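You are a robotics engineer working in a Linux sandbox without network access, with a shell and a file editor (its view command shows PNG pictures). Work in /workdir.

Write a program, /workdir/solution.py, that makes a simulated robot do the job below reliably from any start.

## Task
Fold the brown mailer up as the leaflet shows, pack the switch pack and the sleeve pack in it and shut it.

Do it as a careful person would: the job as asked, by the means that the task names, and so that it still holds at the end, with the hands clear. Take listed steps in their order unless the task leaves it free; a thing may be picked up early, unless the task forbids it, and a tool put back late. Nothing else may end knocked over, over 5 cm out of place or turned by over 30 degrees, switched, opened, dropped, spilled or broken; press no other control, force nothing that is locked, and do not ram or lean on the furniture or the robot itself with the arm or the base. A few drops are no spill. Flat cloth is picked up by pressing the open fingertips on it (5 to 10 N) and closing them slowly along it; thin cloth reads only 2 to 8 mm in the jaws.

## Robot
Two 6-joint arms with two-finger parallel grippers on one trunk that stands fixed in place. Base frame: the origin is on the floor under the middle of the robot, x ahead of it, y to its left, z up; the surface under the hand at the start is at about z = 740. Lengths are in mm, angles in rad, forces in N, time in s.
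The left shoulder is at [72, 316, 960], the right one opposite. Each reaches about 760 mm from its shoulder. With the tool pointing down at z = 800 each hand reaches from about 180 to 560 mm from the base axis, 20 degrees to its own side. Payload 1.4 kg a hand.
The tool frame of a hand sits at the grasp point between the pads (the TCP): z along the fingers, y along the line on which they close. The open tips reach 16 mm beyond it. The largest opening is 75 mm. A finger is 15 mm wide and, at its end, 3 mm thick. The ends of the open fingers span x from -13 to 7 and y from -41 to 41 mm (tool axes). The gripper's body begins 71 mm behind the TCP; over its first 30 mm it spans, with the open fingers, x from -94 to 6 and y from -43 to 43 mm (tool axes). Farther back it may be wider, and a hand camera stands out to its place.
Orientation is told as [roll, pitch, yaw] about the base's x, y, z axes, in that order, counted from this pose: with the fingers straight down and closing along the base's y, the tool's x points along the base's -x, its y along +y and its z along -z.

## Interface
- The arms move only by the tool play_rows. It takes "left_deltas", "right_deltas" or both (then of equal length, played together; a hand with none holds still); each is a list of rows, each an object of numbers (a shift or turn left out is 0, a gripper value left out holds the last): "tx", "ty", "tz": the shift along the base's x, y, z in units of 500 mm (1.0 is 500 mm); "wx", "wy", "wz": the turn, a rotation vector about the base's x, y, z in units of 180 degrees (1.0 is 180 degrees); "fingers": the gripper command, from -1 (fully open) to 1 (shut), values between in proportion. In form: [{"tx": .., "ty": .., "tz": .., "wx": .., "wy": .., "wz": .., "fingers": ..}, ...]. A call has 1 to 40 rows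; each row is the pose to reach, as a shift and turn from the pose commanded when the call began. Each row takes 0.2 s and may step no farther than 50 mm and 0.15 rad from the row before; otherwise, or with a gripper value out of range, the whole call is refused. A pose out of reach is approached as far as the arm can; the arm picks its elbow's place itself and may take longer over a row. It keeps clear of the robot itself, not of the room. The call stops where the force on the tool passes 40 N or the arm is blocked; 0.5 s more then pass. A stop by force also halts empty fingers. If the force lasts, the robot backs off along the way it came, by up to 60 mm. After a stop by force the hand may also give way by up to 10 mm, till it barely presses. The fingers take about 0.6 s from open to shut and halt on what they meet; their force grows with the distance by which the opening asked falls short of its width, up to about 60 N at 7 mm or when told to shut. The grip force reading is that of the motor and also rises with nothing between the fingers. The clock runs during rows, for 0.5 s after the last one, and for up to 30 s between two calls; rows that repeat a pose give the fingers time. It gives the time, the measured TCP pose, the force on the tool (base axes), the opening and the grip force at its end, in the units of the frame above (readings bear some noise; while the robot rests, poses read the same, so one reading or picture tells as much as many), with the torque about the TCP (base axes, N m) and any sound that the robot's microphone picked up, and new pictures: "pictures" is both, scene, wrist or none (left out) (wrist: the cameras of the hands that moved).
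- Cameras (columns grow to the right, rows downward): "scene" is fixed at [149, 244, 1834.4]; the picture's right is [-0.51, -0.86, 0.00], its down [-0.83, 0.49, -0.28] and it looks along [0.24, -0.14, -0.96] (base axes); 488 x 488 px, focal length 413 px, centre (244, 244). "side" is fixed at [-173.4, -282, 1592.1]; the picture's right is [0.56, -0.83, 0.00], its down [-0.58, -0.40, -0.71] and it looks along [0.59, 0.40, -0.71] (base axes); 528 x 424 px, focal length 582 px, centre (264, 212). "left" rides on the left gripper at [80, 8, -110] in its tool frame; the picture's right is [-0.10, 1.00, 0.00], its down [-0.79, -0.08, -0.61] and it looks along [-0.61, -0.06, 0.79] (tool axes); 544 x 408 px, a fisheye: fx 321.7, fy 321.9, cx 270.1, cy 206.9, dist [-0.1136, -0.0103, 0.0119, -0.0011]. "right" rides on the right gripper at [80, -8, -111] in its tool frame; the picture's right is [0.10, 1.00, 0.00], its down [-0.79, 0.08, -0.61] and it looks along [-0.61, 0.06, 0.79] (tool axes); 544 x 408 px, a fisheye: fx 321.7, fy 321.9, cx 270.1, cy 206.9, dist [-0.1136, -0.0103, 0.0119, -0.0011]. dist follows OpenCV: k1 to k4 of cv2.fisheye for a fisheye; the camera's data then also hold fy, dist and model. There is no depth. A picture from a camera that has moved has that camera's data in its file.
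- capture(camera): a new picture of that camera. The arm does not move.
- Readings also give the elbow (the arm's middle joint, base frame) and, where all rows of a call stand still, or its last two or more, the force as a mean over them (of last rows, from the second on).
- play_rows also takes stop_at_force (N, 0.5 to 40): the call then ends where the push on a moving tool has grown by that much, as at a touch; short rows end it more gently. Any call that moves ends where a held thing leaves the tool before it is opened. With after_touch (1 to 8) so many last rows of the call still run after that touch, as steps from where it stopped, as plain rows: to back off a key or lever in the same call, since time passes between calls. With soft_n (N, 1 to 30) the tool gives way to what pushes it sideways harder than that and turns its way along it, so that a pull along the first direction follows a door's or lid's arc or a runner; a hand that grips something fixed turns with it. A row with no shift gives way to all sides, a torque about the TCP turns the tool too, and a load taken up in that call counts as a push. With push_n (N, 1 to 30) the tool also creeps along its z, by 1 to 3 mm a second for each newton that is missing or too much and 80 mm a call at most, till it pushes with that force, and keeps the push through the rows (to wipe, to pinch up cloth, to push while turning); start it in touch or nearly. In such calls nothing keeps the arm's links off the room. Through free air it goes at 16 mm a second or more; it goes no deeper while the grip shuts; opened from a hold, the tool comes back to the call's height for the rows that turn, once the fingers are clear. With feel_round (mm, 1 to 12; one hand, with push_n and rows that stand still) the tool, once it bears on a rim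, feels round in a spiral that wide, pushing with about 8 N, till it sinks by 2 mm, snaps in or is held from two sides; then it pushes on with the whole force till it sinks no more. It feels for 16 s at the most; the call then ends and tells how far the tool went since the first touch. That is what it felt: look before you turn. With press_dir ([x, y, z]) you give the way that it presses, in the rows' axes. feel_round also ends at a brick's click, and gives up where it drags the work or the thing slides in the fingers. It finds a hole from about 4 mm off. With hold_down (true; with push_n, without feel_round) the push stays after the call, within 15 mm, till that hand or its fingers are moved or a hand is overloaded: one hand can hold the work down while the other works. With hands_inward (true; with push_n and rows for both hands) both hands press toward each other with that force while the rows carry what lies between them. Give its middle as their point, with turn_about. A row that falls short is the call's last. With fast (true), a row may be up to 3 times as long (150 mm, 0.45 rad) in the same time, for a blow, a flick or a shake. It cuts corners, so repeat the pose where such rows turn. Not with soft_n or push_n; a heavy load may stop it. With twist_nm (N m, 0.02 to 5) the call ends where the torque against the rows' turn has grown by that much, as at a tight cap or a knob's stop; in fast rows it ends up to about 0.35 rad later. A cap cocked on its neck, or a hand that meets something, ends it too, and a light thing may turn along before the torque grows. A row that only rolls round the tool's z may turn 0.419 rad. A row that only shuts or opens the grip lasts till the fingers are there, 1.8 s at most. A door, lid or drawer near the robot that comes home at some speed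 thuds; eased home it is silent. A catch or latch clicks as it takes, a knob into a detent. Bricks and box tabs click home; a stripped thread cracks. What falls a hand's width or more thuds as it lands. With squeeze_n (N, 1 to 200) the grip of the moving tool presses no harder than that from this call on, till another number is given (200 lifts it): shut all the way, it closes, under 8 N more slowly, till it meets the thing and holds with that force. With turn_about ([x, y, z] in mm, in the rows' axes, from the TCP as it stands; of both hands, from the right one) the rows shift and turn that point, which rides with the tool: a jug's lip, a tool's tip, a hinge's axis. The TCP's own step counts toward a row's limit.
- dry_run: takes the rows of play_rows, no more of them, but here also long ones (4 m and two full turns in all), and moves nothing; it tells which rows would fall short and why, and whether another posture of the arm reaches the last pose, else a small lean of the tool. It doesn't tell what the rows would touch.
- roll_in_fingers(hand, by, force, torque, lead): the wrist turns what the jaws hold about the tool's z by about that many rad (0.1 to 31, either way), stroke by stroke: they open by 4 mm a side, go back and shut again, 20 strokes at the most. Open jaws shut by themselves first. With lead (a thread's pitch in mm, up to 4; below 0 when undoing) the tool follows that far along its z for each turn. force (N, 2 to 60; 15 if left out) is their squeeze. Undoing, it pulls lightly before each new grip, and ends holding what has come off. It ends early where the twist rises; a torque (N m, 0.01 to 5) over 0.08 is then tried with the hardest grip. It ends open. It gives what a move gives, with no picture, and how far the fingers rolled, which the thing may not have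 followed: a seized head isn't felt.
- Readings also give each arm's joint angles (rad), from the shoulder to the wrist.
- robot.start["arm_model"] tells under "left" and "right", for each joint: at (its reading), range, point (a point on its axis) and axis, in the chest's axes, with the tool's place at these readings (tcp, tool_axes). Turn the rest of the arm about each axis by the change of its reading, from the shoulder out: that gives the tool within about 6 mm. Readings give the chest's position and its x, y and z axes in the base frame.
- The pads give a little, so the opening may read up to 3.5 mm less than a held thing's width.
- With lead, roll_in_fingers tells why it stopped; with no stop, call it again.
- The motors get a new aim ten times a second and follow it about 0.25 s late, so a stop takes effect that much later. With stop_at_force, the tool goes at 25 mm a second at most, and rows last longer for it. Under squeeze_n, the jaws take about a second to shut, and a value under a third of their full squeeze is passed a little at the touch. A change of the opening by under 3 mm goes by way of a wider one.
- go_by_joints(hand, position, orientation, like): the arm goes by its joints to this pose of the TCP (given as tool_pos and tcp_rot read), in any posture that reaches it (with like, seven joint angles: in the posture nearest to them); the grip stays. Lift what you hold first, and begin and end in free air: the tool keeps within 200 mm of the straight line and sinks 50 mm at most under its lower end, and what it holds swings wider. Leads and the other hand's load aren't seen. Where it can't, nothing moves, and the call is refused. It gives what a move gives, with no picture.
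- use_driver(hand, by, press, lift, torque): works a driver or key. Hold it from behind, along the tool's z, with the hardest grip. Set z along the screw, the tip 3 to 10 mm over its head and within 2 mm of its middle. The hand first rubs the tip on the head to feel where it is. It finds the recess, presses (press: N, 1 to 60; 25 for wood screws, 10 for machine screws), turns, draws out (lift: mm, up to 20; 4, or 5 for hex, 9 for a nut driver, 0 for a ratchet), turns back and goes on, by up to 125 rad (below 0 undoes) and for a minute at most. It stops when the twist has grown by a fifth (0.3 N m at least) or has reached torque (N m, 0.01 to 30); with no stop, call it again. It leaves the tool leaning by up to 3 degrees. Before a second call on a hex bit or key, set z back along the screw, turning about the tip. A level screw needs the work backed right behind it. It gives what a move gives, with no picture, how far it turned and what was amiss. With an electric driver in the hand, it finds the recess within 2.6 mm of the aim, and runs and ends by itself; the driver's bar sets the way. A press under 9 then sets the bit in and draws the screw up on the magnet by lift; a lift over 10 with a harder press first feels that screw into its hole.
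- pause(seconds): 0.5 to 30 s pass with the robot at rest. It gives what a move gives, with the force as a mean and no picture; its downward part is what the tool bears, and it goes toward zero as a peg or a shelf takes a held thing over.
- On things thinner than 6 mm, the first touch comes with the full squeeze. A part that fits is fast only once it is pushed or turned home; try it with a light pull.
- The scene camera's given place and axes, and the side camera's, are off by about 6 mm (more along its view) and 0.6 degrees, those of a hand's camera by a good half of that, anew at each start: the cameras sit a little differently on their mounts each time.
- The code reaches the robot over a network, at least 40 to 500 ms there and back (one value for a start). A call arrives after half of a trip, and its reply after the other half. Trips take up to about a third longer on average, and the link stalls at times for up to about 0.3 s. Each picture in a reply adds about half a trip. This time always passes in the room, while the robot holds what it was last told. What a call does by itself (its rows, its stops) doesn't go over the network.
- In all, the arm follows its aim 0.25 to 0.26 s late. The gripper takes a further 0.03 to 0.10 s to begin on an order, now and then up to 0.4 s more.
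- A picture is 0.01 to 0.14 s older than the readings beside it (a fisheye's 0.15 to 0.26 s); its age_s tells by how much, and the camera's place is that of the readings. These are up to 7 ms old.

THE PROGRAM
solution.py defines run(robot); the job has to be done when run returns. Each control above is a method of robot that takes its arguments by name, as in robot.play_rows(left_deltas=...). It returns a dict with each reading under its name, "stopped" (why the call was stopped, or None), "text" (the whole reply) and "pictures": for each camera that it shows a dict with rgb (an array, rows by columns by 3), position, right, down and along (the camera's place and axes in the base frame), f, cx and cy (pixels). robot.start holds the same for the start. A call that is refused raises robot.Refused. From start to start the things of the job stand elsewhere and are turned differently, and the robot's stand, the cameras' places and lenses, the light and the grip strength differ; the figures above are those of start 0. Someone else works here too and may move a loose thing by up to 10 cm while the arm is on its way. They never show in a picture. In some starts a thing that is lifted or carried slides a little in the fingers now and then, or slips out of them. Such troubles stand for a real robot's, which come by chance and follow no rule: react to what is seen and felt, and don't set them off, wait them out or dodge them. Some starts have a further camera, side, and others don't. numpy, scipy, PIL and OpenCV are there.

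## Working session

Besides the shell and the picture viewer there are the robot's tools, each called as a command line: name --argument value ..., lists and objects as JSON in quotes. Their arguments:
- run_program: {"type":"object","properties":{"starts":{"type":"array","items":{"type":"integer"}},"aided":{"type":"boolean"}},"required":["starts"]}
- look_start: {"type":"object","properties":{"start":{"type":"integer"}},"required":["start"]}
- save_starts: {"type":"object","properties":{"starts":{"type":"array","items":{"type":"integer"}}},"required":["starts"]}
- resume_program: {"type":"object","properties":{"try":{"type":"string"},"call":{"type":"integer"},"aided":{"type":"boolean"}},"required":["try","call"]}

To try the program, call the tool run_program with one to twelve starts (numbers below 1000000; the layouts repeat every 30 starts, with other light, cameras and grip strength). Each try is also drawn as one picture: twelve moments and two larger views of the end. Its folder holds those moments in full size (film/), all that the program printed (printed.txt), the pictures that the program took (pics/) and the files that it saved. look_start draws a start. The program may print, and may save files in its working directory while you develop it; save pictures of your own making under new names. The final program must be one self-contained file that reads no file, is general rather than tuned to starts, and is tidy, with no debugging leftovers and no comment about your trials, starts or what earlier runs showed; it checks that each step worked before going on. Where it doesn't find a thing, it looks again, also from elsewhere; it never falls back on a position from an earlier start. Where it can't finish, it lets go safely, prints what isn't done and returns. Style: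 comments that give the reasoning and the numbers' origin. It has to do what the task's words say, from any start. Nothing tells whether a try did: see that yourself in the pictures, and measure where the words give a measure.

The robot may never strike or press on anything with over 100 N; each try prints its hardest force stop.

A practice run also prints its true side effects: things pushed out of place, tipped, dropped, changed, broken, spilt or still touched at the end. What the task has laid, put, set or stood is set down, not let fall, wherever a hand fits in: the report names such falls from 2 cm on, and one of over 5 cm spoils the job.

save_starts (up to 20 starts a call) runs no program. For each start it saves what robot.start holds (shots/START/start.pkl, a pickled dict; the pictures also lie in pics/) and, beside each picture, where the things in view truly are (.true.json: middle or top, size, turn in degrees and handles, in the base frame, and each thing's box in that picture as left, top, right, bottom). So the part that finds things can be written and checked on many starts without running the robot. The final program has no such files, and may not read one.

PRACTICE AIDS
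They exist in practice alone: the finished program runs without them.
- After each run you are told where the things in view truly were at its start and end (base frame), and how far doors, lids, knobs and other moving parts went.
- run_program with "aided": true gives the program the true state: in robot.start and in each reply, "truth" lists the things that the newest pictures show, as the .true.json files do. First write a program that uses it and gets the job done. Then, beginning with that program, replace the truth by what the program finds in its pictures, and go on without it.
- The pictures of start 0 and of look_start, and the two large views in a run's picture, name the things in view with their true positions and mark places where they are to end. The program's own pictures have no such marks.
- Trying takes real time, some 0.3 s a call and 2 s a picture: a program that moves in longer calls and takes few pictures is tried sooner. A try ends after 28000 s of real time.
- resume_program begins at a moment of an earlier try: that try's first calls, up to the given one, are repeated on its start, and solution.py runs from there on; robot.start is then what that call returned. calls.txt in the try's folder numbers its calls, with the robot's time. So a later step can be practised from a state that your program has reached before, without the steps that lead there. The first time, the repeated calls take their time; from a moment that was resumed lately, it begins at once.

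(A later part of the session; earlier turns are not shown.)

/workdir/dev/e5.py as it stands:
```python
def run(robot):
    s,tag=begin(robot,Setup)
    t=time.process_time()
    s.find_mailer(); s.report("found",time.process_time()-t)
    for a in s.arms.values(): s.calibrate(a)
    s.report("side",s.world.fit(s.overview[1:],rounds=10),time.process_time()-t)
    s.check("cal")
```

run_program --starts '[26]' --aided true

```text
start 26: the program ran to its end; ended at 51 s after 30 calls; force stops 0; side effects: none; picture: runs/011_start26/film.png
truly, at the start (base frame, mm): brown mailer middle [392.0, 27.0, 742.0], turned -76.0 degrees; switch pack middle [404.0, -317.0, 749.0], turned -107.0 degrees; brown mailer inside top [395.0, 28.0, 743.0], turned -76.0 degrees; sleeve pack middle [565.0, 377.0, 748.0], turned 3.0 degrees; brown mailer right front ear middle [336.0, -105.0, 742.0], turned to -0.0 degrees (shut 90.0, open 0.0); brown mailer right outer wall middle [421.0, -93.0, 742.0], turned to -0.0 degrees (shut 90.0, open 0.0); brown mailer right wall top middle [429.0, -126.0, 742.0], turned to -0.0 degrees (shut 90.0, open 0.0); brown mailer right inner wall middle [437.0, -158.0, 742.0], turned to -0.0 degrees (shut 90.0, open 0.0); brown mailer front wall middle [307.0, 7.0, 742.0], turned to -0.0 degrees (shut 90.0, open 0.0); brown mailer right back ear middle [502.0, -64.0, 742.0], turned to -0.0 degrees (shut 90.0, open 0.0); brown mailer back wall middle [476.0, 48.0, 742.0], turned to -0.0 degrees (shut 90.0, open 0.0); brown mailer left front ear middle [281.0, 119.0, 742.0], turned to -0.0 degrees (shut 90.0, open 0.0); brown mailer left inner wall middle [346.0, 213.0, 742.0], turned to -0.0 degrees (shut 90.0, open 0.0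); brown mailer left outer wall middle [362.0, 148.0, 742.0], turned to -0.0 degrees (shut 90.0, open 0.0); brown mailer right lid wing middle [584.0, -33.0, 742.0], turned to -0.0 degrees (shut 90.0, open 0.0); brown mailer left wall top middle [354.0, 181.0, 742.0], turned to -0.0 degrees (shut 90.0, open 0.0)
truly, at the end (base frame, mm): brown mailer middle [392.0, 27.0, 742.0], turned -76.0 degrees; switch pack middle [404.0, -317.0, 749.0], turned -107.0 degrees; brown mailer inside top [395.0, 28.0, 743.0], turned -76.0 degrees; sleeve pack middle [565.0, 377.0, 748.0], turned 3.0 degrees; brown mailer left inner wall middle [346.0, 213.0, 742.0], turned to -0.0 degrees (shut 90.0, open 0.0); brown mailer left wall top middle [354.0, 181.0, 742.0], turned to -0.0 degrees (shut 90.0, open 0.0); brown mailer left outer wall middle [362.0, 148.0, 742.0], turned to -0.0 degrees (shut 90.0, open 0.0); brown mailer right inner wall middle [437.0, -158.0, 742.0], turned to -0.0 degrees (shut 90.0, open 0.0); scrap tray middle [505.0, -590.0, 754.0], turned -90.0 degrees; brown mailer left front ear middle [281.0, 119.0, 742.0], turned to -0.0 degrees (shut 90.0, open 0.0); brown mailer right front ear middle [336.0, -105.0, 742.0], turned to -0.0 degrees (shut 90.0, open 0.0); brown mailer left back ear middle [447.0, 159.0, 742.0], turned to -0.0 degrees (shut 90.0, open 0.0); brown mailer right wall top middle [429.0, -126.0, 742.0], turned to -0.0 degrees (shut 90.0, open 0.0); brown mailer right outer wall middle [421.0, -93.0, 742.0], turned to -0.0 degrees (shut 90.0, open 0.0); rusty switch middle [410.0, -700.0, 744.0], turned -85.0 degrees; brown mailer left lid wing middle [535.0, 170.0, 742.0], turned to -0.0 degrees (shut 90.0, open 0.0)
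truly, parts that move: brown mailer right front ear turns from 90 (shut) to 0 (open) degrees: -0 at the start, -0 to -0 on the way, -0 at the end; brown mailer right outer wall turns from 90 (shut) to 0 (open) degrees: -0 at the start, -0 to -0 on the way, -0 at the end; brown mailer right wall top turns from 90 (shut) to 0 (open) degrees: -0 at the start, -0 to -0 on the way, -0 at the end; brown mailer right inner wall turns from 90 (shut) to 0 (open) degrees: -0 at the start, -0 to -0 on the way, -0 at the end; brown mailer front wall turns from 90 (shut) to 0 (open) degrees: -0 at the start, -0 to -0 on the way, -0 at the end; brown mailer right back ear turns from 90 (shut) to 0 (open) degrees: -0 at the start, -0 to -0 on the way, -0 at the end; brown mailer back wall turns from 90 (shut) to 0 (open) degrees: -0 at the start, -0 to -0 on the way, -0 at the end; brown mailer left front ear turns from 90 (shut) to 0 (open) degrees: -0 at the start, -0 to -0 on the way, -0 at the end
3 t2 found 0.24 | 391.2 24.2 -76.2  || M=(392, 27, 742, -76, 0)
29 t50 side 0.99 1.44 | 391.9 20.4 -76.6 
CHECKPOINT cal call 30
```

```bash
cd /workdir; cat runs/011*/report.txt; tail -3 runs/011*/calls.txt
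```

```text
3 t2 found 0.24 | 391.2 24.2 -76.2  || M=(392, 27, 742, -76, 0)
5 t6 cal 0.92 | 395.3 21.6 -76.3  || M=(392, 27, 742, -76, 0)
7 t9 cal 0.98 | 395.2 23.1 -76.2  || M=(392, 27, 742, -76, 0)
9 t13 cal 0.94 | 396.6 22.7 -76.4  || M=(392, 27, 742, -76, 0)
11 t15 cal 0.96 | 395.9 21.4 -76.4  || M=(392, 27, 742, -76, 0)
13 t18 cal 0.95 | 396.6 19.5 -76.4  || M=(392, 27, 742, -76, 0)
15 t21 cal 0.95 | 395.9 20.1 -76.3  || M=(392, 27, 742, -76, 0)
22 t37 cal 0.98 | 392.2 20.2 -76.6  || M=(392, 27, 742, -76, 0)
24 t39 cal 0.94 | 392.0 20.3 -76.7  || M=(392, 27, 742, -76, 0)
26 t41 cal 0.93 | 392.0 20.1 -76.7  || M=(392, 27, 742, -76, 0)
28 t45 cal 0.94 | 391.7 19.9 -76.6  || M=(392, 27, 742, -76, 0)
29 t50 side 0.99 1.44 | 391.9 20.4 -76.6 
CHECKPOINT cal call 30
28 45.2 s capture
29 50.2 s play_rows
30 51.4 s pause
```

```bash
cd /workdir && wc -l src/*.py dev/dbg.py dev/e5.py && cat src/a_kin.py src/b_model.py
```

```text
  124 src/a_kin.py
  100 src/b_model.py
  303 src/c_world.py
  202 src/d_rig.py
   58 src/e_setup.py
   62 dev/dbg.py
    7 dev/e5.py
  856 total
import time
import os
os.environ.setdefault("OPENBLAS_NUM_THREADS", "1")
import numpy as np
import cv2
from scipy import ndimage, optimize
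from scipy.spatial.transform import Rotation as Rot

TABLE = 740.0
HANDS = ("left", "right")
SIGN = {"left": 1.0, "right": -1.0}
DOWN = np.diag([-1.0, 1.0, -1.0])      # tool axes with the fingers straight down
X, Y, Z = np.eye(3)
rad, deg = np.radians, np.degrees


def unit(v):
    v = np.asarray(v, float)
    return v / np.linalg.norm(v)


def turn(axis, degrees):
    """Rotation matrix about an axis."""
    return cv2.Rodrigues(unit(axis) * rad(float(degrees)))[0]


def rotvec(R):
    return Rot.from_matrix(R).as_rotvec()


def from_rotvec(w):
    return cv2.Rodrigues(np.array(w, float))[0]


def pose(R=None, p=(0, 0, 0)):
    T = np.eye(4)
    if R is not None:
        T[:3, :3] = R
    T[:3, 3] = p
    return T


def inv(T):
    return pose(T[:3, :3].T, -T[:3, :3].T @ T[:3, 3])


def apply(T, pts):
    return np.asarray(pts, float) @ T[:3, :3].T + T[:3, 3]


def between(A, B, s):
    return pose(from_rotvec(s * rotvec(B[:3, :3] @ A[:3, :3].T)) @ A[:3, :3], A[:3, 3] + s * (B[:3, 3] - A[:3, 3]))


LIMITS = np.array([[-2.58, 3.01], [-1.53, 2.05], [0.035, 3.05], [-1.535, 1.535], [0.035, 3.106], [-2.059, 2.059]])


def joints_for(hand, T):
    """The six joint angles that put the TCP at T (elbow up), or None out of reach."""
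    s = SIGN[hand]
    x, z = T[:3, 0], T[:3, 2]
    w = T[:3, 3] - 166.3 * z - 44.0 * x - (60.0, 300.0 * s, 960.0)
    a = np.arctan2(w[1], w[0])
    ahead, side = np.array([np.cos(a), np.sin(a), 0]), np.array([-np.sin(a), np.cos(a), 0])
    pitch = np.arctan2(-z[2], z @ ahead)
    swing = np.arcsin(np.clip(z @ side, -1, 1))
    r, h = w @ ahead - 20 - 74 * np.cos(pitch), w[2] + 74 * np.sin(pitch)
    d, fore = np.hypot(r, h), np.hypot(245, 60)
    if d > 264 + fore - 1 or d < 40:
        return None
    q2 = np.arctan2(r, h) - np.arccos((264 ** 2 + d * d - fore ** 2) / (2 * 264 * d))
    q3 = np.arccos((d * d - 264 ** 2 - fore ** 2) / (2 * 264 * fore)) + np.arctan2(60, 245)
    x0 = -np.sin(pitch) * ahead - np.cos(pitch) * Z
    roll = np.arctan2(np.cross(x0, x) @ z, x0 @ x)
    return np.array([-s * a, q2, q3, pitch + np.pi / 2 - q2 - q3, np.pi / 2 + s * swing, -s * roll])


def chain(hand, q):
    """Frames of the six joints and the TCP for these joint angles."""
    s = SIGN[hand]
    steps = (((60, 300 * s, 960), -s * Z * q[0]), ((20, 0, 0), Y * q[1]), ((0, 0, 264), Y * (q[2] - np.pi / 2)),
             ((245, 0, 60), Y * q[3]), ((74, 0, 0), s * Z * (q[4] - np.pi / 2)), ((0, 0, 0), -s * X * q[5]),
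             ((166.3, 0, -44), Y * np.pi / 2))
    T, frames = np.eye(4), []
    for p, w in steps:
        T = T @ pose(from_rotvec(w), p)
        frames.append(T)
    return frames


def read_pose(reply, hand):
    return pose(Rot.from_euler("xyz", reply[hand + "_tcp_rot"]).as_matrix() @ DOWN, reply[hand + "_tool_pos"])


def read_joints(reply, hand):
    return np.delete(np.array(reply[hand + "_joint angles"], float), 2)


TIP = np.array([0.0, 0.0, 16.0])
STIFF = np.array([80, 80, 80, 10, 10, 10.0])
DRAG = rad([0.27, 0.8, 0.55, 0.42, 0.45, 0.42])
MASSES = ((1, 1.47, (0, 0, 132)), (2, 0.98, (120, 0, 55)), (3, 0.47, (60, 0, 50)), (4, 0.4, (0, 0, 0)),
          (5, 0.7, (70, 0, 0)))


def joint_axes(hand, links):
    s = SIGN[hand]
    return (np.array([T[:3, :3] @ a for T, a in zip(links, (-s * Z, Y, Y, Y, s * Z, -s * X))]),
            np.array([T[:3, 3] for T in links[:6]]))


def jacobian(hand, links, point):
    """Metres that a point of the tool goes for each radian of each joint (6 x 3)."""
    axes, origins = joint_axes(hand, links)
    return np.cross(axes, point - origins) / 1000


def weight_torques(hand, links):
    axes, origins = joint_axes(hand, links)
    out = np.zeros(6)
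    for k, mass, centre in MASSES:
        arm = apply(links[k], centre) - origins[:k + 1]
        out[:k + 1] += 9.81e-3 * mass * (axes[:k + 1, 0] * arm[:, 1] - axes[:k + 1, 1] * arm[:, 0])
    return out


HALF = 1.5


def _mirror(points):
    return [(-u, v) for u, v in reversed(points)]


def _flip(points):
    return [(u, -v) for u, v in reversed(points)]


def _panels():
    ear = [(90, 59.7), (138, 59.7), (142.3, 64), (142.3, 100), (117.5, 114), (90, 115.8)]
    wing = [(82, 121), (93, 123), (105, 130), (117, 142.3), (134, 166), (134, 202), (82, 221)]
    inner = [(220.5, 20), (223, 21), (223, 39), (220.5, 40), (220.5, 51), (161.1, 53.5)]
    tuck = [(77.5, 227), (77.5, 262), (74.8, 272), (67.5, 279.3), (57.5, 282)]
    front = [(4, -107.4), (9, -111), (11, -117.4), (90, -117.4), (90, -56.5)]

    def box(u0, u1, v0, v1):
        return [(u0, v0), (u1, v0), (u1, v1), (u0, v1)]
    out = {"floor": (None, (0, 0), X, box(-93.2, 93.2, -56.5, 56.5)),
           "front": ("floor", (0, -56.5), -X, front + _mirror(front)),
           "back": ("floor", (0, 56.5), X, box(-90, 90, 56.5, 117.4)),
           "lid": ("back", (0, 117.4), X, box(-82, 82, 117.4, 227)),
           "tuck": ("lid", (0, 227), X, tuck + _mirror(tuck))}
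    for s, tag in ((1, "R"), (-1, "L")):
        for name, parent, u, outline in (
                ("fear", "front", 90, _flip(ear)), ("bear", "back", 90, ear), ("wing", "lid", 82, wing),
                ("outer", "floor", 93.2, box(93.2, 154.2, -58, 58)),
                ("top", "outer" + tag, 154.2, box(154.2, 161.1, -53.5, 53.5)),
                ("inner", "top" + tag, 161.1, _flip(inner) + inner)):
            out[name + tag] = (parent, (s * u, 0), -s * Y, outline if s > 0 else _mirror(outline))
    return out


PANELS = _panels()
NAMES = list(PANELS)
SLOTS = [[(s * 87 + a, t * 30 + b) for a, b in ((-2.2, -12), (-2.2, 12), (2.2, 12), (2.2, -12))]
         for s in (1, -1) for t in (1, -1)]


def _labels():
    im = np.full((1200, 1200), 255, np.uint8)
    for i, outline in [(i, p[3]) for i, p in enumerate(PANELS.values())] + [(255, s) for s in SLOTS]:
        cv2.fillPoly(im, [np.round((np.array(outline) + 300) * 2).astype(np.int32)], i)
    return im


LABELS = _labels()


def panel_at(uv):
    k = np.clip(np.nan_to_num(uv + 300) * 2 + 0.5, 0, 1199).astype(int)
    return LABELS[k[..., 1], k[..., 0]]


def _rim():
    rows = []
    for i, outline in [(i, p[3]) for i, p in enumerate(PANELS.values())] + [(0, s) for s in SLOTS]:
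        pts = np.array(outline, float)
        for a, b in zip(pts, np.roll(pts, -1, 0)):
            n, t = int(round(np.linalg.norm(b - a) / 5)), unit(b - a)
            for k in range(n):
                p = a + (b - a) * (k + 0.5) / n
                other = panel_at(p + 1.0 * np.array([t[1], -t[0]]))
                if other == 255 or other > i and PANELS[NAMES[other]][0] == NAMES[i]:
                    rows.append((i, other, *p, 0, *t, 0))
    rows = np.array(rows)
    return rows[:, 0].astype(int), rows[:, 1].astype(int), rows[:, 2:5], rows[:, 5:8]


RIM_PANEL, RIM_NEXT, RIM_AT, RIM_ALONG = _rim()


def frames(M, angles):
    out = {}
    for name, (parent, at, axis, _) in PANELS.items():
        if parent is None:
            out[name] = M
        else:
            R, p = from_rotvec(axis * rad(angles.get(name, 0.0))), np.array([*at, 0.0])
            out[name] = out[parent] @ pose(R, p - R @ p)
    return out


def hand_solids(opening):
    def slab(z, x0, x1, y0, y1):
        return [(x, y, z) for x in (x0, x1) for y in (y0, y1)]
    cuts = ((16, -5, 2.5), (-15, -26, 5.5), (-38, -45, 14), (-55, -70, 21), (-66, -94, 21), (-75, -94, 21))
    out = []
    for s in (1, -1):
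        rings = [slab(z, x, 6, s * opening / 2, s * (opening / 2 + t)) for z, x, t in cuts]
        out += [a + b for a, b in zip(rings, rings[1:])]
    out += [slab(-68, -94, 6, -43, 43) + slab(-101, -94, 6, -43, 43),
            slab(-101, -74, -14, -30, 30) + slab(-200, -74, -14, -30, 30),
            slab(-112, -14, 80, -12, 12) + slab(-126, -14, 80, -12, 12),
            slab(-100, 74, 108, -21, 21) + slab(-138, 74, 108, -21, 21)]
    return np.array(out, float)
```

```bash
cd /workdir && cat src/c_world.py
```

```text
class View:
    """One picture with its lens and its place as the robot gives it."""

    def __init__(self, name, pic):
        self.name = name
        self.rgb = np.ascontiguousarray(pic["rgb"]).astype(np.uint8)
        u, _, vt = np.linalg.svd(np.array([pic["right"], pic["down"], pic["along"]], float).T)
        self.given = pose(u @ vt, pic["position"])
        self.f = np.array([pic["f"], pic.get("fy", pic["f"])], float)
        self.c = np.array([pic["cx"], pic["cy"]], float)
        self.dist = np.array(pic["dist"], float) if pic.get("model") == "fisheye" else None
        self.soft = cv2.GaussianBlur(self.rgb.astype(np.float32), (0, 0), 0.7)
        self.hidden = np.ones(self.rgb.shape[:2], np.uint8)
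        self.hidden[3:-3, 3:-3] = 0
        if self.dist is not None:
            rows, cols = np.indices(self.hidden.shape)
            self.hidden[np.hypot(cols - self.c[0], rows - self.c[1]) > 0.885 * self.f[0]] = 1
        self.joints = self.strain = None

    def project(self, T, points):
        P = (np.asarray(points, float) - T[:3, 3]) @ T[:3, :3]
        if self.dist is None:
            return P[..., :2] / np.maximum(P[..., 2:], 1.0) * self.f + self.c
        r = np.maximum(np.hypot(P[..., 0], P[..., 1]), 1e-9)
        t = np.arctan2(r, P[..., 2])
        return P[..., :2] * (t * np.polyval([*self.dist[::-1], 1], t * t) / r)[..., None] * self.f + self.c

    def sample(self, pixels):
        g = pixels.astype(np.float32)
        return (cv2.remap(self.soft, g[..., 0], g[..., 1], cv2.INTER_LINEAR),
                cv2.remap(self.hidden, g[..., 0], g[..., 1], cv2.INTER_NEAREST, borderValue=1) == 0)

    def plan(self, T, xs, ys, z):
        """The level plane at height z as a picture with rows along x, and where it is in sight."""
        gx, gy = np.meshgrid(xs, ys, indexing="ij")
        return self.sample(self.project(T, np.stack([gx, gy, np.full(gx.shape, z)], -1)))

    def hide(self, T, solids, margin):
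        mask = np.zeros_like(self.hidden)
        for solid in solids:
            ahead = solid[(solid - T[:3, 3]) @ T[:3, 2] > 5]
            if len(ahead) > 2:
                cv2.fillConvexPoly(mask, cv2.convexHull(self.project(T, ahead).astype(np.int32)), 1)
        self.hidden |= cv2.dilate(mask, np.ones((2 * margin + 1,) * 2, np.uint8))


def finger_tips(view, mount, opening):
    """The pixels of the two open fingertips in their own hand's picture, or None."""
    tips = []
    along, across = np.arange(-45, 30, 0.25), np.arange(-30, 30, 0.25)
    for s in (1, -1):
        p = np.array([5, s * (opening / 2 + 1), 16.0])
        a, b = view.project(mount, [p, p - 10 * Z])
        d = unit(a - b)
        n = np.array([-d[1], d[0]])
        im = view.sample(a + along[:, None, None] * d + across[None, :, None] * n)[0].mean(2)
        level = (np.percentile(im[:60], 20) + np.median(im[120:])) / 2
        for _ in range(2):
            blobs = ndimage.label(im < level)[0]
            root = blobs[20][blobs[20] > 0]
            if not len(root):
                return None
            finger = blobs == np.bincount(root).argmax()
            end = np.flatnonzero(finger.any(1)).max()
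            if not 50 < end < 280 or finger[end - 16].sum() > 50:
                return None
            middle = np.nonzero(finger[end - 16:])[1].mean()
            level = (im[end - 30, int(middle)] + im[end + 14, int(middle)]) / 2
        tips.append(a + along[end] * d + (across[0] + middle * 0.25) * n)
    return np.array(tips)


def first_hits(F, eye, points):
    """For the rays from eye through points: where (1 is at the point) they meet each panel, else infinity."""
    R, o = F[:, :3, :3], F[:, :3, 3]
    e = np.einsum("pi,pij->pj", eye - o, R)
    d = (points - eye) @ R
    t = -e[:, 2:] / np.where(abs(d[..., 2]) < 1e-6, 1e-6, d[..., 2])
    inside = panel_at(e[:, None, :2] + t[..., None] * d[..., :2]) == np.arange(len(F))[:, None]
    return np.where(inside & (t > 0), t, np.inf)


class World:
    """All that is estimated from pictures, as one Gaussian."""
    ARM = np.r_[1.0, 1.2, 1.2, 2.2, 2.2, 2.8, [0.9] * 3, [5.0] * 3, 0.07, 0.4, [0.3] * 3, [0.25] * 3]
    FIXED = np.r_[6.0, 6.0, 12.0, [0.6] * 3]
    AT = {"left": slice(0, 20), "right": slice(20, 40), "scene": slice(40, 46), "side": slice(46, 52)}
    BOX = ["x", "y", "z", "roll", "pitch", "yaw"] + NAMES[1:]
    INDEX = {name: 52 + i for i, name in enumerate(BOX)}

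    def __init__(self):
        spread = np.r_[self.ARM, self.ARM, self.FIXED, self.FIXED, 15, 15, 0.1, 0.03, 0.03, 4, [0.1] * 16]
        self.x, self.P = np.zeros(len(spread)), np.diag(spread ** 2)
        self["z"] = TABLE + HALF
        self.mount = {}

    def __getitem__(self, name):
        return self.x[self.INDEX[name]]

    def __setitem__(self, name, value):
        self.x[self.INDEX[name]] = value

    def spread(self, name):
        return np.sqrt(self.P[self.INDEX[name], self.INDEX[name]])

    def expect(self, **beliefs):
        """Forget what was known of these values: name=(value, spread)."""
        for name, (value, spread) in beliefs.items():
            i = self.INDEX[name]
            self.P[i] = self.P[:, i] = 0
            self.x[i], self.P[i, i] = value, spread ** 2

    def loosen(self, mm=0.0, **spreads):
        for name, spread in {"x": mm, "y": mm, "yaw": mm / 2, **spreads}.items():
            self.P[self.INDEX[name], self.INDEX[name]] += spread ** 2

    def floor(self):
        b = self.x[52:58]
        return pose(turn(Z, b[5]) @ from_rotvec(rad([b[3], b[4], 0])), b[:3])

    def ground(self):
        """The mailer's axes, level, with the origin on the table under the middle of its floor."""
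        return pose(turn(Z, self["yaw"]), (self["x"], self["y"], TABLE))

    def panels(self, **angles):
        return frames(self.floor(), {**dict(zip(NAMES[1:], self.x[58:])), **angles})

    def _base(self, hand, a):
        foot, R = np.array([60, 300 * SIGN[hand], 920.0]), from_rotvec(rad(a[6:9]))
        return pose(R, foot - R @ foot + a[9:12])

    @staticmethod
    def _joint_error(hand, a, q, strain):
        torque = weight_torques(hand, chain(hand, q)) + STIFF * strain
        return rad(a[:6] - (0.12 + a[12]) * np.clip(torque / (STIFF * DRAG), -1, 1)
                   - (1 + a[13]) * torque * (0.04, 0.04, 0.04, 0.1, 0.1, 0.1))

    def tool(self, hand, q, strain, a=None):
        """Where the TCP truly is when the joints read q and trail their command by strain."""
        a = self.x[self.AT[hand]] if a is None else a
        return self._base(hand, a) @ chain(hand, q + self._joint_error(hand, a, q, strain))[-1]

    def true_joints(self, hand, T):
        return joints_for(hand, inv(self._base(hand, self.x[self.AT[hand]])) @ T)

    def reading_for(self, hand, q, strain):
        return q - self._joint_error(hand, self.x[self.AT[hand]], q, strain)

    def camera(self, view, a=None):
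        a = self.x[self.AT[view.name]] if a is None else a
        if view.name not in HANDS:
            return view.given @ pose(from_rotvec(rad(a[3:])), a[:3])
        R = from_rotvec(rad(a[14:17]))
        return (self.tool(view.name, view.joints, view.strain, a) @ pose(R, TIP - R @ TIP + a[17:20])
                @ self.mount[view.name])

    def _camera_slopes(self, view):
        """Shift and turn (own axes) of the camera for each unit of its parameters and of this picture's jitter."""
        a, back = self.x[self.AT[view.name]], inv(self.camera(view))
        moved = [back @ self.camera(view, a + 0.01 * e) for e in np.eye(len(a))]
        slopes = np.array([[*D[:3, 3], D[2, 1], D[0, 2], D[1, 0]] for D in moved]).T * 100
        if view.name not in HANDS:
            return slopes, np.diag([0.05] * 3 + [2e-4] * 3)
        loose = 1 + 0.5 * abs(view.strain * STIFF).max()
        return slopes, np.diag([0.35] * 3 + [rad(0.09)] * 3) * loose

    def rim_in(self, view, T):
        """The rim points that this view shows: indices, places, pixels, outward normals, and which have card behind."""
        F = np.array(list(self.panels().values()))
        R, eye = F[RIM_PANEL, :3, :3], T[:3, 3]
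        p = np.einsum("nij,nj->ni", R, RIM_AT) + F[RIM_PANEL, :3, 3]
        t, face = np.einsum("nij,nj->ni", R, RIM_ALONG), R[:, :, 2]
        out = np.cross(t, face)
        k = np.cross(t, p - eye)
        far = np.linalg.norm(p - eye, axis=1)
        across = np.linalg.norm(k, axis=1)
        k *= (np.sign((k * out).sum(1)) / np.maximum(across, 1e-6))[:, None]
        crease = RIM_NEXT != 255
        p = p + HALF * np.where(crease[:, None], k, np.sign((k * face).sum(1))[:, None] * face)
        pixel = far / view.f[0]
        hits = first_hits(F, eye, p + k * (2.5 * pixel)[:, None]).min(0)
        covered = first_hits(F, eye, p - k * (2.0 * pixel)[:, None])
        covered[RIM_PANEL, np.arange(len(p))] = np.inf
        covered[RIM_NEXT[crease], np.flatnonzero(crease)] = np.inf
        open_ = np.isinf(hits)
        keep = (across > 0.25 * far) & (open_ | ((hits - 1) * far > 6) & ((covered.min(0) - 1) * far > -4))
        uv = view.project(T, p)
        keep &= view.sample(uv[None])[1][0] & ((p - eye) @ T[:3, 2] > 20)
        i = np.flatnonzero(keep)
        p, uv = p[i], uv[i]
        grad = np.stack([view.project(T, p + 0.01 * e) - uv for e in np.eye(3)], 2) * 100
        along = np.einsum("nij,nj->ni", grad, t[i])
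        normal = np.c_[along[:, 1], -along[:, 0]] / np.linalg.norm(along, axis=1)[:, None]
        normal *= np.sign(np.einsum("ni,nij,nj->n", normal, grad, k[i]))[:, None]
        return i, p, uv, normal, np.einsum("ni,nij->nj", normal, grad), open_[i]

    def _box_slopes(self, panel, p, g):
        F = self.panels()
        M = F["floor"]
        moment = np.cross(p - M[:3, 3], g) * rad(1)
        J = np.zeros((len(p), 22))
        J[:, :3], J[:, 3:6] = g, moment @ np.c_[M[:3, :2], Z]
        for j, name in enumerate(NAMES[1:]):
            _, at, axis, _ = PANELS[name]
            on = CARRIES[j + 1, panel]
            J[on, 6 + j] = np.cross(p[on] - apply(F[name], (*at, 0)), g[on]) @ (F[name][:3, :3] @ axis) * rad(1)
        return J

    def fit(self, views, rounds=7, inner=False):
        """Pull the model's rim onto the edges in these pictures; gives the share of the rim that lies on one."""
        n, x0 = len(self.x), self.x.copy()
        size = n + 6 * len(views)
        C = np.eye(size)
        C[:n, :n] = self.P
        prior, d = np.linalg.inv(C), np.zeros(size)
        slopes = [self._camera_slopes(v) for v in views]
        wide = C
        for turn_ in range(rounds):
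            Js, offsets, widths, found, panels = [], [], [], [], []
            for j, (view, (slope, jitter)) in enumerate(zip(views, slopes)):
                own = slice(n + 6 * j, n + 6 * j + 6)
                e = jitter @ d[own]
                T = view.T = self.camera(view) @ pose(from_rotvec(e[3:]), e[:3])
                i, p, uv, normal, g, open_ = self.rim_in(view, T)
                if not inner:
                    i, p, uv, normal, g, open_ = (a[open_] for a in (i, p, uv, normal, g, open_))
                if not len(i):
                    continue
                Jc = -np.c_[g @ T[:3, :3], np.cross(p - T[:3, 3], g) @ T[:3, :3]]
                J = np.zeros((len(i), size))
                J[:, self.AT[view.name]], J[:, own] = Jc @ slope, Jc @ jitter
                J[:, 52:n] = self._box_slopes(RIM_PANEL[i], p, g)
                width = np.clip(2.5 * np.sqrt(((J @ wide) * J).sum(1)), 3, 45)
                offset, ok = find_edges(view, uv, normal, width, open_)
                Js.append(J), offsets.append(offset), widths.append(width), found.append(ok * np.where(open_, 1, .3))
                panels.append(RIM_PANEL[i])
                view.marks = uv, normal, offset, ok, open_
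            if not Js:
                self.x = x0
                return 0.0
            J, r, width, ok, panel = map(np.concatenate, (Js, offsets, widths, found, panels))
            step = np.zeros(size)
            for k in range(5):
                scale = np.maximum(0.8, width / (2 + 2 * k))
                w = ok / (1 + ((r - J @ step) / scale) ** 2) ** (1 + (k > 1)) / (1.5 * scale) ** 2
                H = prior + J.T @ (J * w[:, None])
                step = np.linalg.solve(H, J.T @ (w * r) - prior @ d)
            d += step
            self.x = x0 + d[:n]
            C = np.linalg.inv(H)
            wide = 0.35 * wide + 0.65 * C
        self.P = (C[:n, :n] + C[:n, :n].T) / 2
        good = (ok > 0) & (abs(r - J @ step) < 1.5)
        self.support = {name: (int(good[panel == i].sum()), int((panel == i).sum())) for i, name in enumerate(NAMES)}
        return good.mean()


def _carries(upper, name):
    return name is not None and (name == upper or _carries(upper, PANELS[name][0]))


CARRIES = np.array([[_carries(a, b) for b in NAMES] for a in NAMES])


def edge_strength(view, uv, normal, steps, open_):
    colour, seen = view.sample(uv[:, None] + steps[None, :, None] * normal[:, None])
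    brown, light = colour[..., 0] - colour[..., 1], colour.mean(2)
    level = light.mean(1, keepdims=True) + 20
    return np.where(open_[:, None], brown[:, :-2] - brown[:, 2:], abs(light[:, :-2] - light[:, 2:])) / level * seen[:, 1:-1]


def find_edges(view, uv, normal, width, open_):
    """How far along each normal the nearest good edge lies (pixels), and whether there is one."""
    reach = int(np.ceil(width.max())) + 2
    steps = np.arange(-reach, reach + 1.0)
    strength, steps = edge_strength(view, uv, normal, steps, open_), steps[1:-1]
    near = np.clip(1 - 0.5 * (steps / width[:, None]) ** 2, 0, 1) * (abs(steps) <= width[:, None])
    peak = (strength[:, 1:-1] >= strength[:, :-2]) & (strength[:, 1:-1] >= strength[:, 2:])
    score = (strength * near)[:, 1:-1] * peak
    j, rows = score.argmax(1) + 1, np.arange(len(uv))
    a, b, c = strength[rows, j - 1], strength[rows, j], strength[rows, j + 1]
    return steps[j] + np.clip(0.5 * (a - c) / np.minimum(a - 2 * b + c, -1e-6), -1, 1), score.max(1) > 0.05


def find_blank(view, T):
    """The flat blank's place and turn in a picture of the whole table, and how well it matches (1 is fully)."""
    cell = 5.0
    xs, ys = np.arange(-150, 1000, cell), np.arange(-700, 700, cell)
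    colour, seen = view.plan(T, xs, ys, TABLE + 2 * HALF)
    brown = (colour[..., 0] - colour[..., 1]) / (colour.mean(2) + 10)
    middle = seen & (abs(xs - 480) < 200)[:, None] & (abs(ys - 50) < 400)
    low, high = np.percentile(brown[middle], (20, 92))
    card = (np.clip(((brown - low) / (high - low) - 0.6) * 5, -1, 1) * seen).astype(np.float32)
    grid = np.stack(np.meshgrid(*[np.arange(-300, 301, cell)] * 2, indexing="ij"), -1)
    best = (-1,)
    for yaw in range(-270, 90, 4):
        shape = (panel_at(grid @ turn(Z, yaw)[:2, :2]) != 255).astype(np.float32)
        pattern = 2 * shape - cv2.dilate(shape, np.ones((7, 7), np.uint8))
        _, score, _, (col, row) = cv2.minMaxLoc(cv2.matchTemplate(card, pattern, cv2.TM_CCORR))
        best = max(best, (score / abs(pattern).sum(), xs[row] + 300, ys[col] + 300, yaw))
    return best
```

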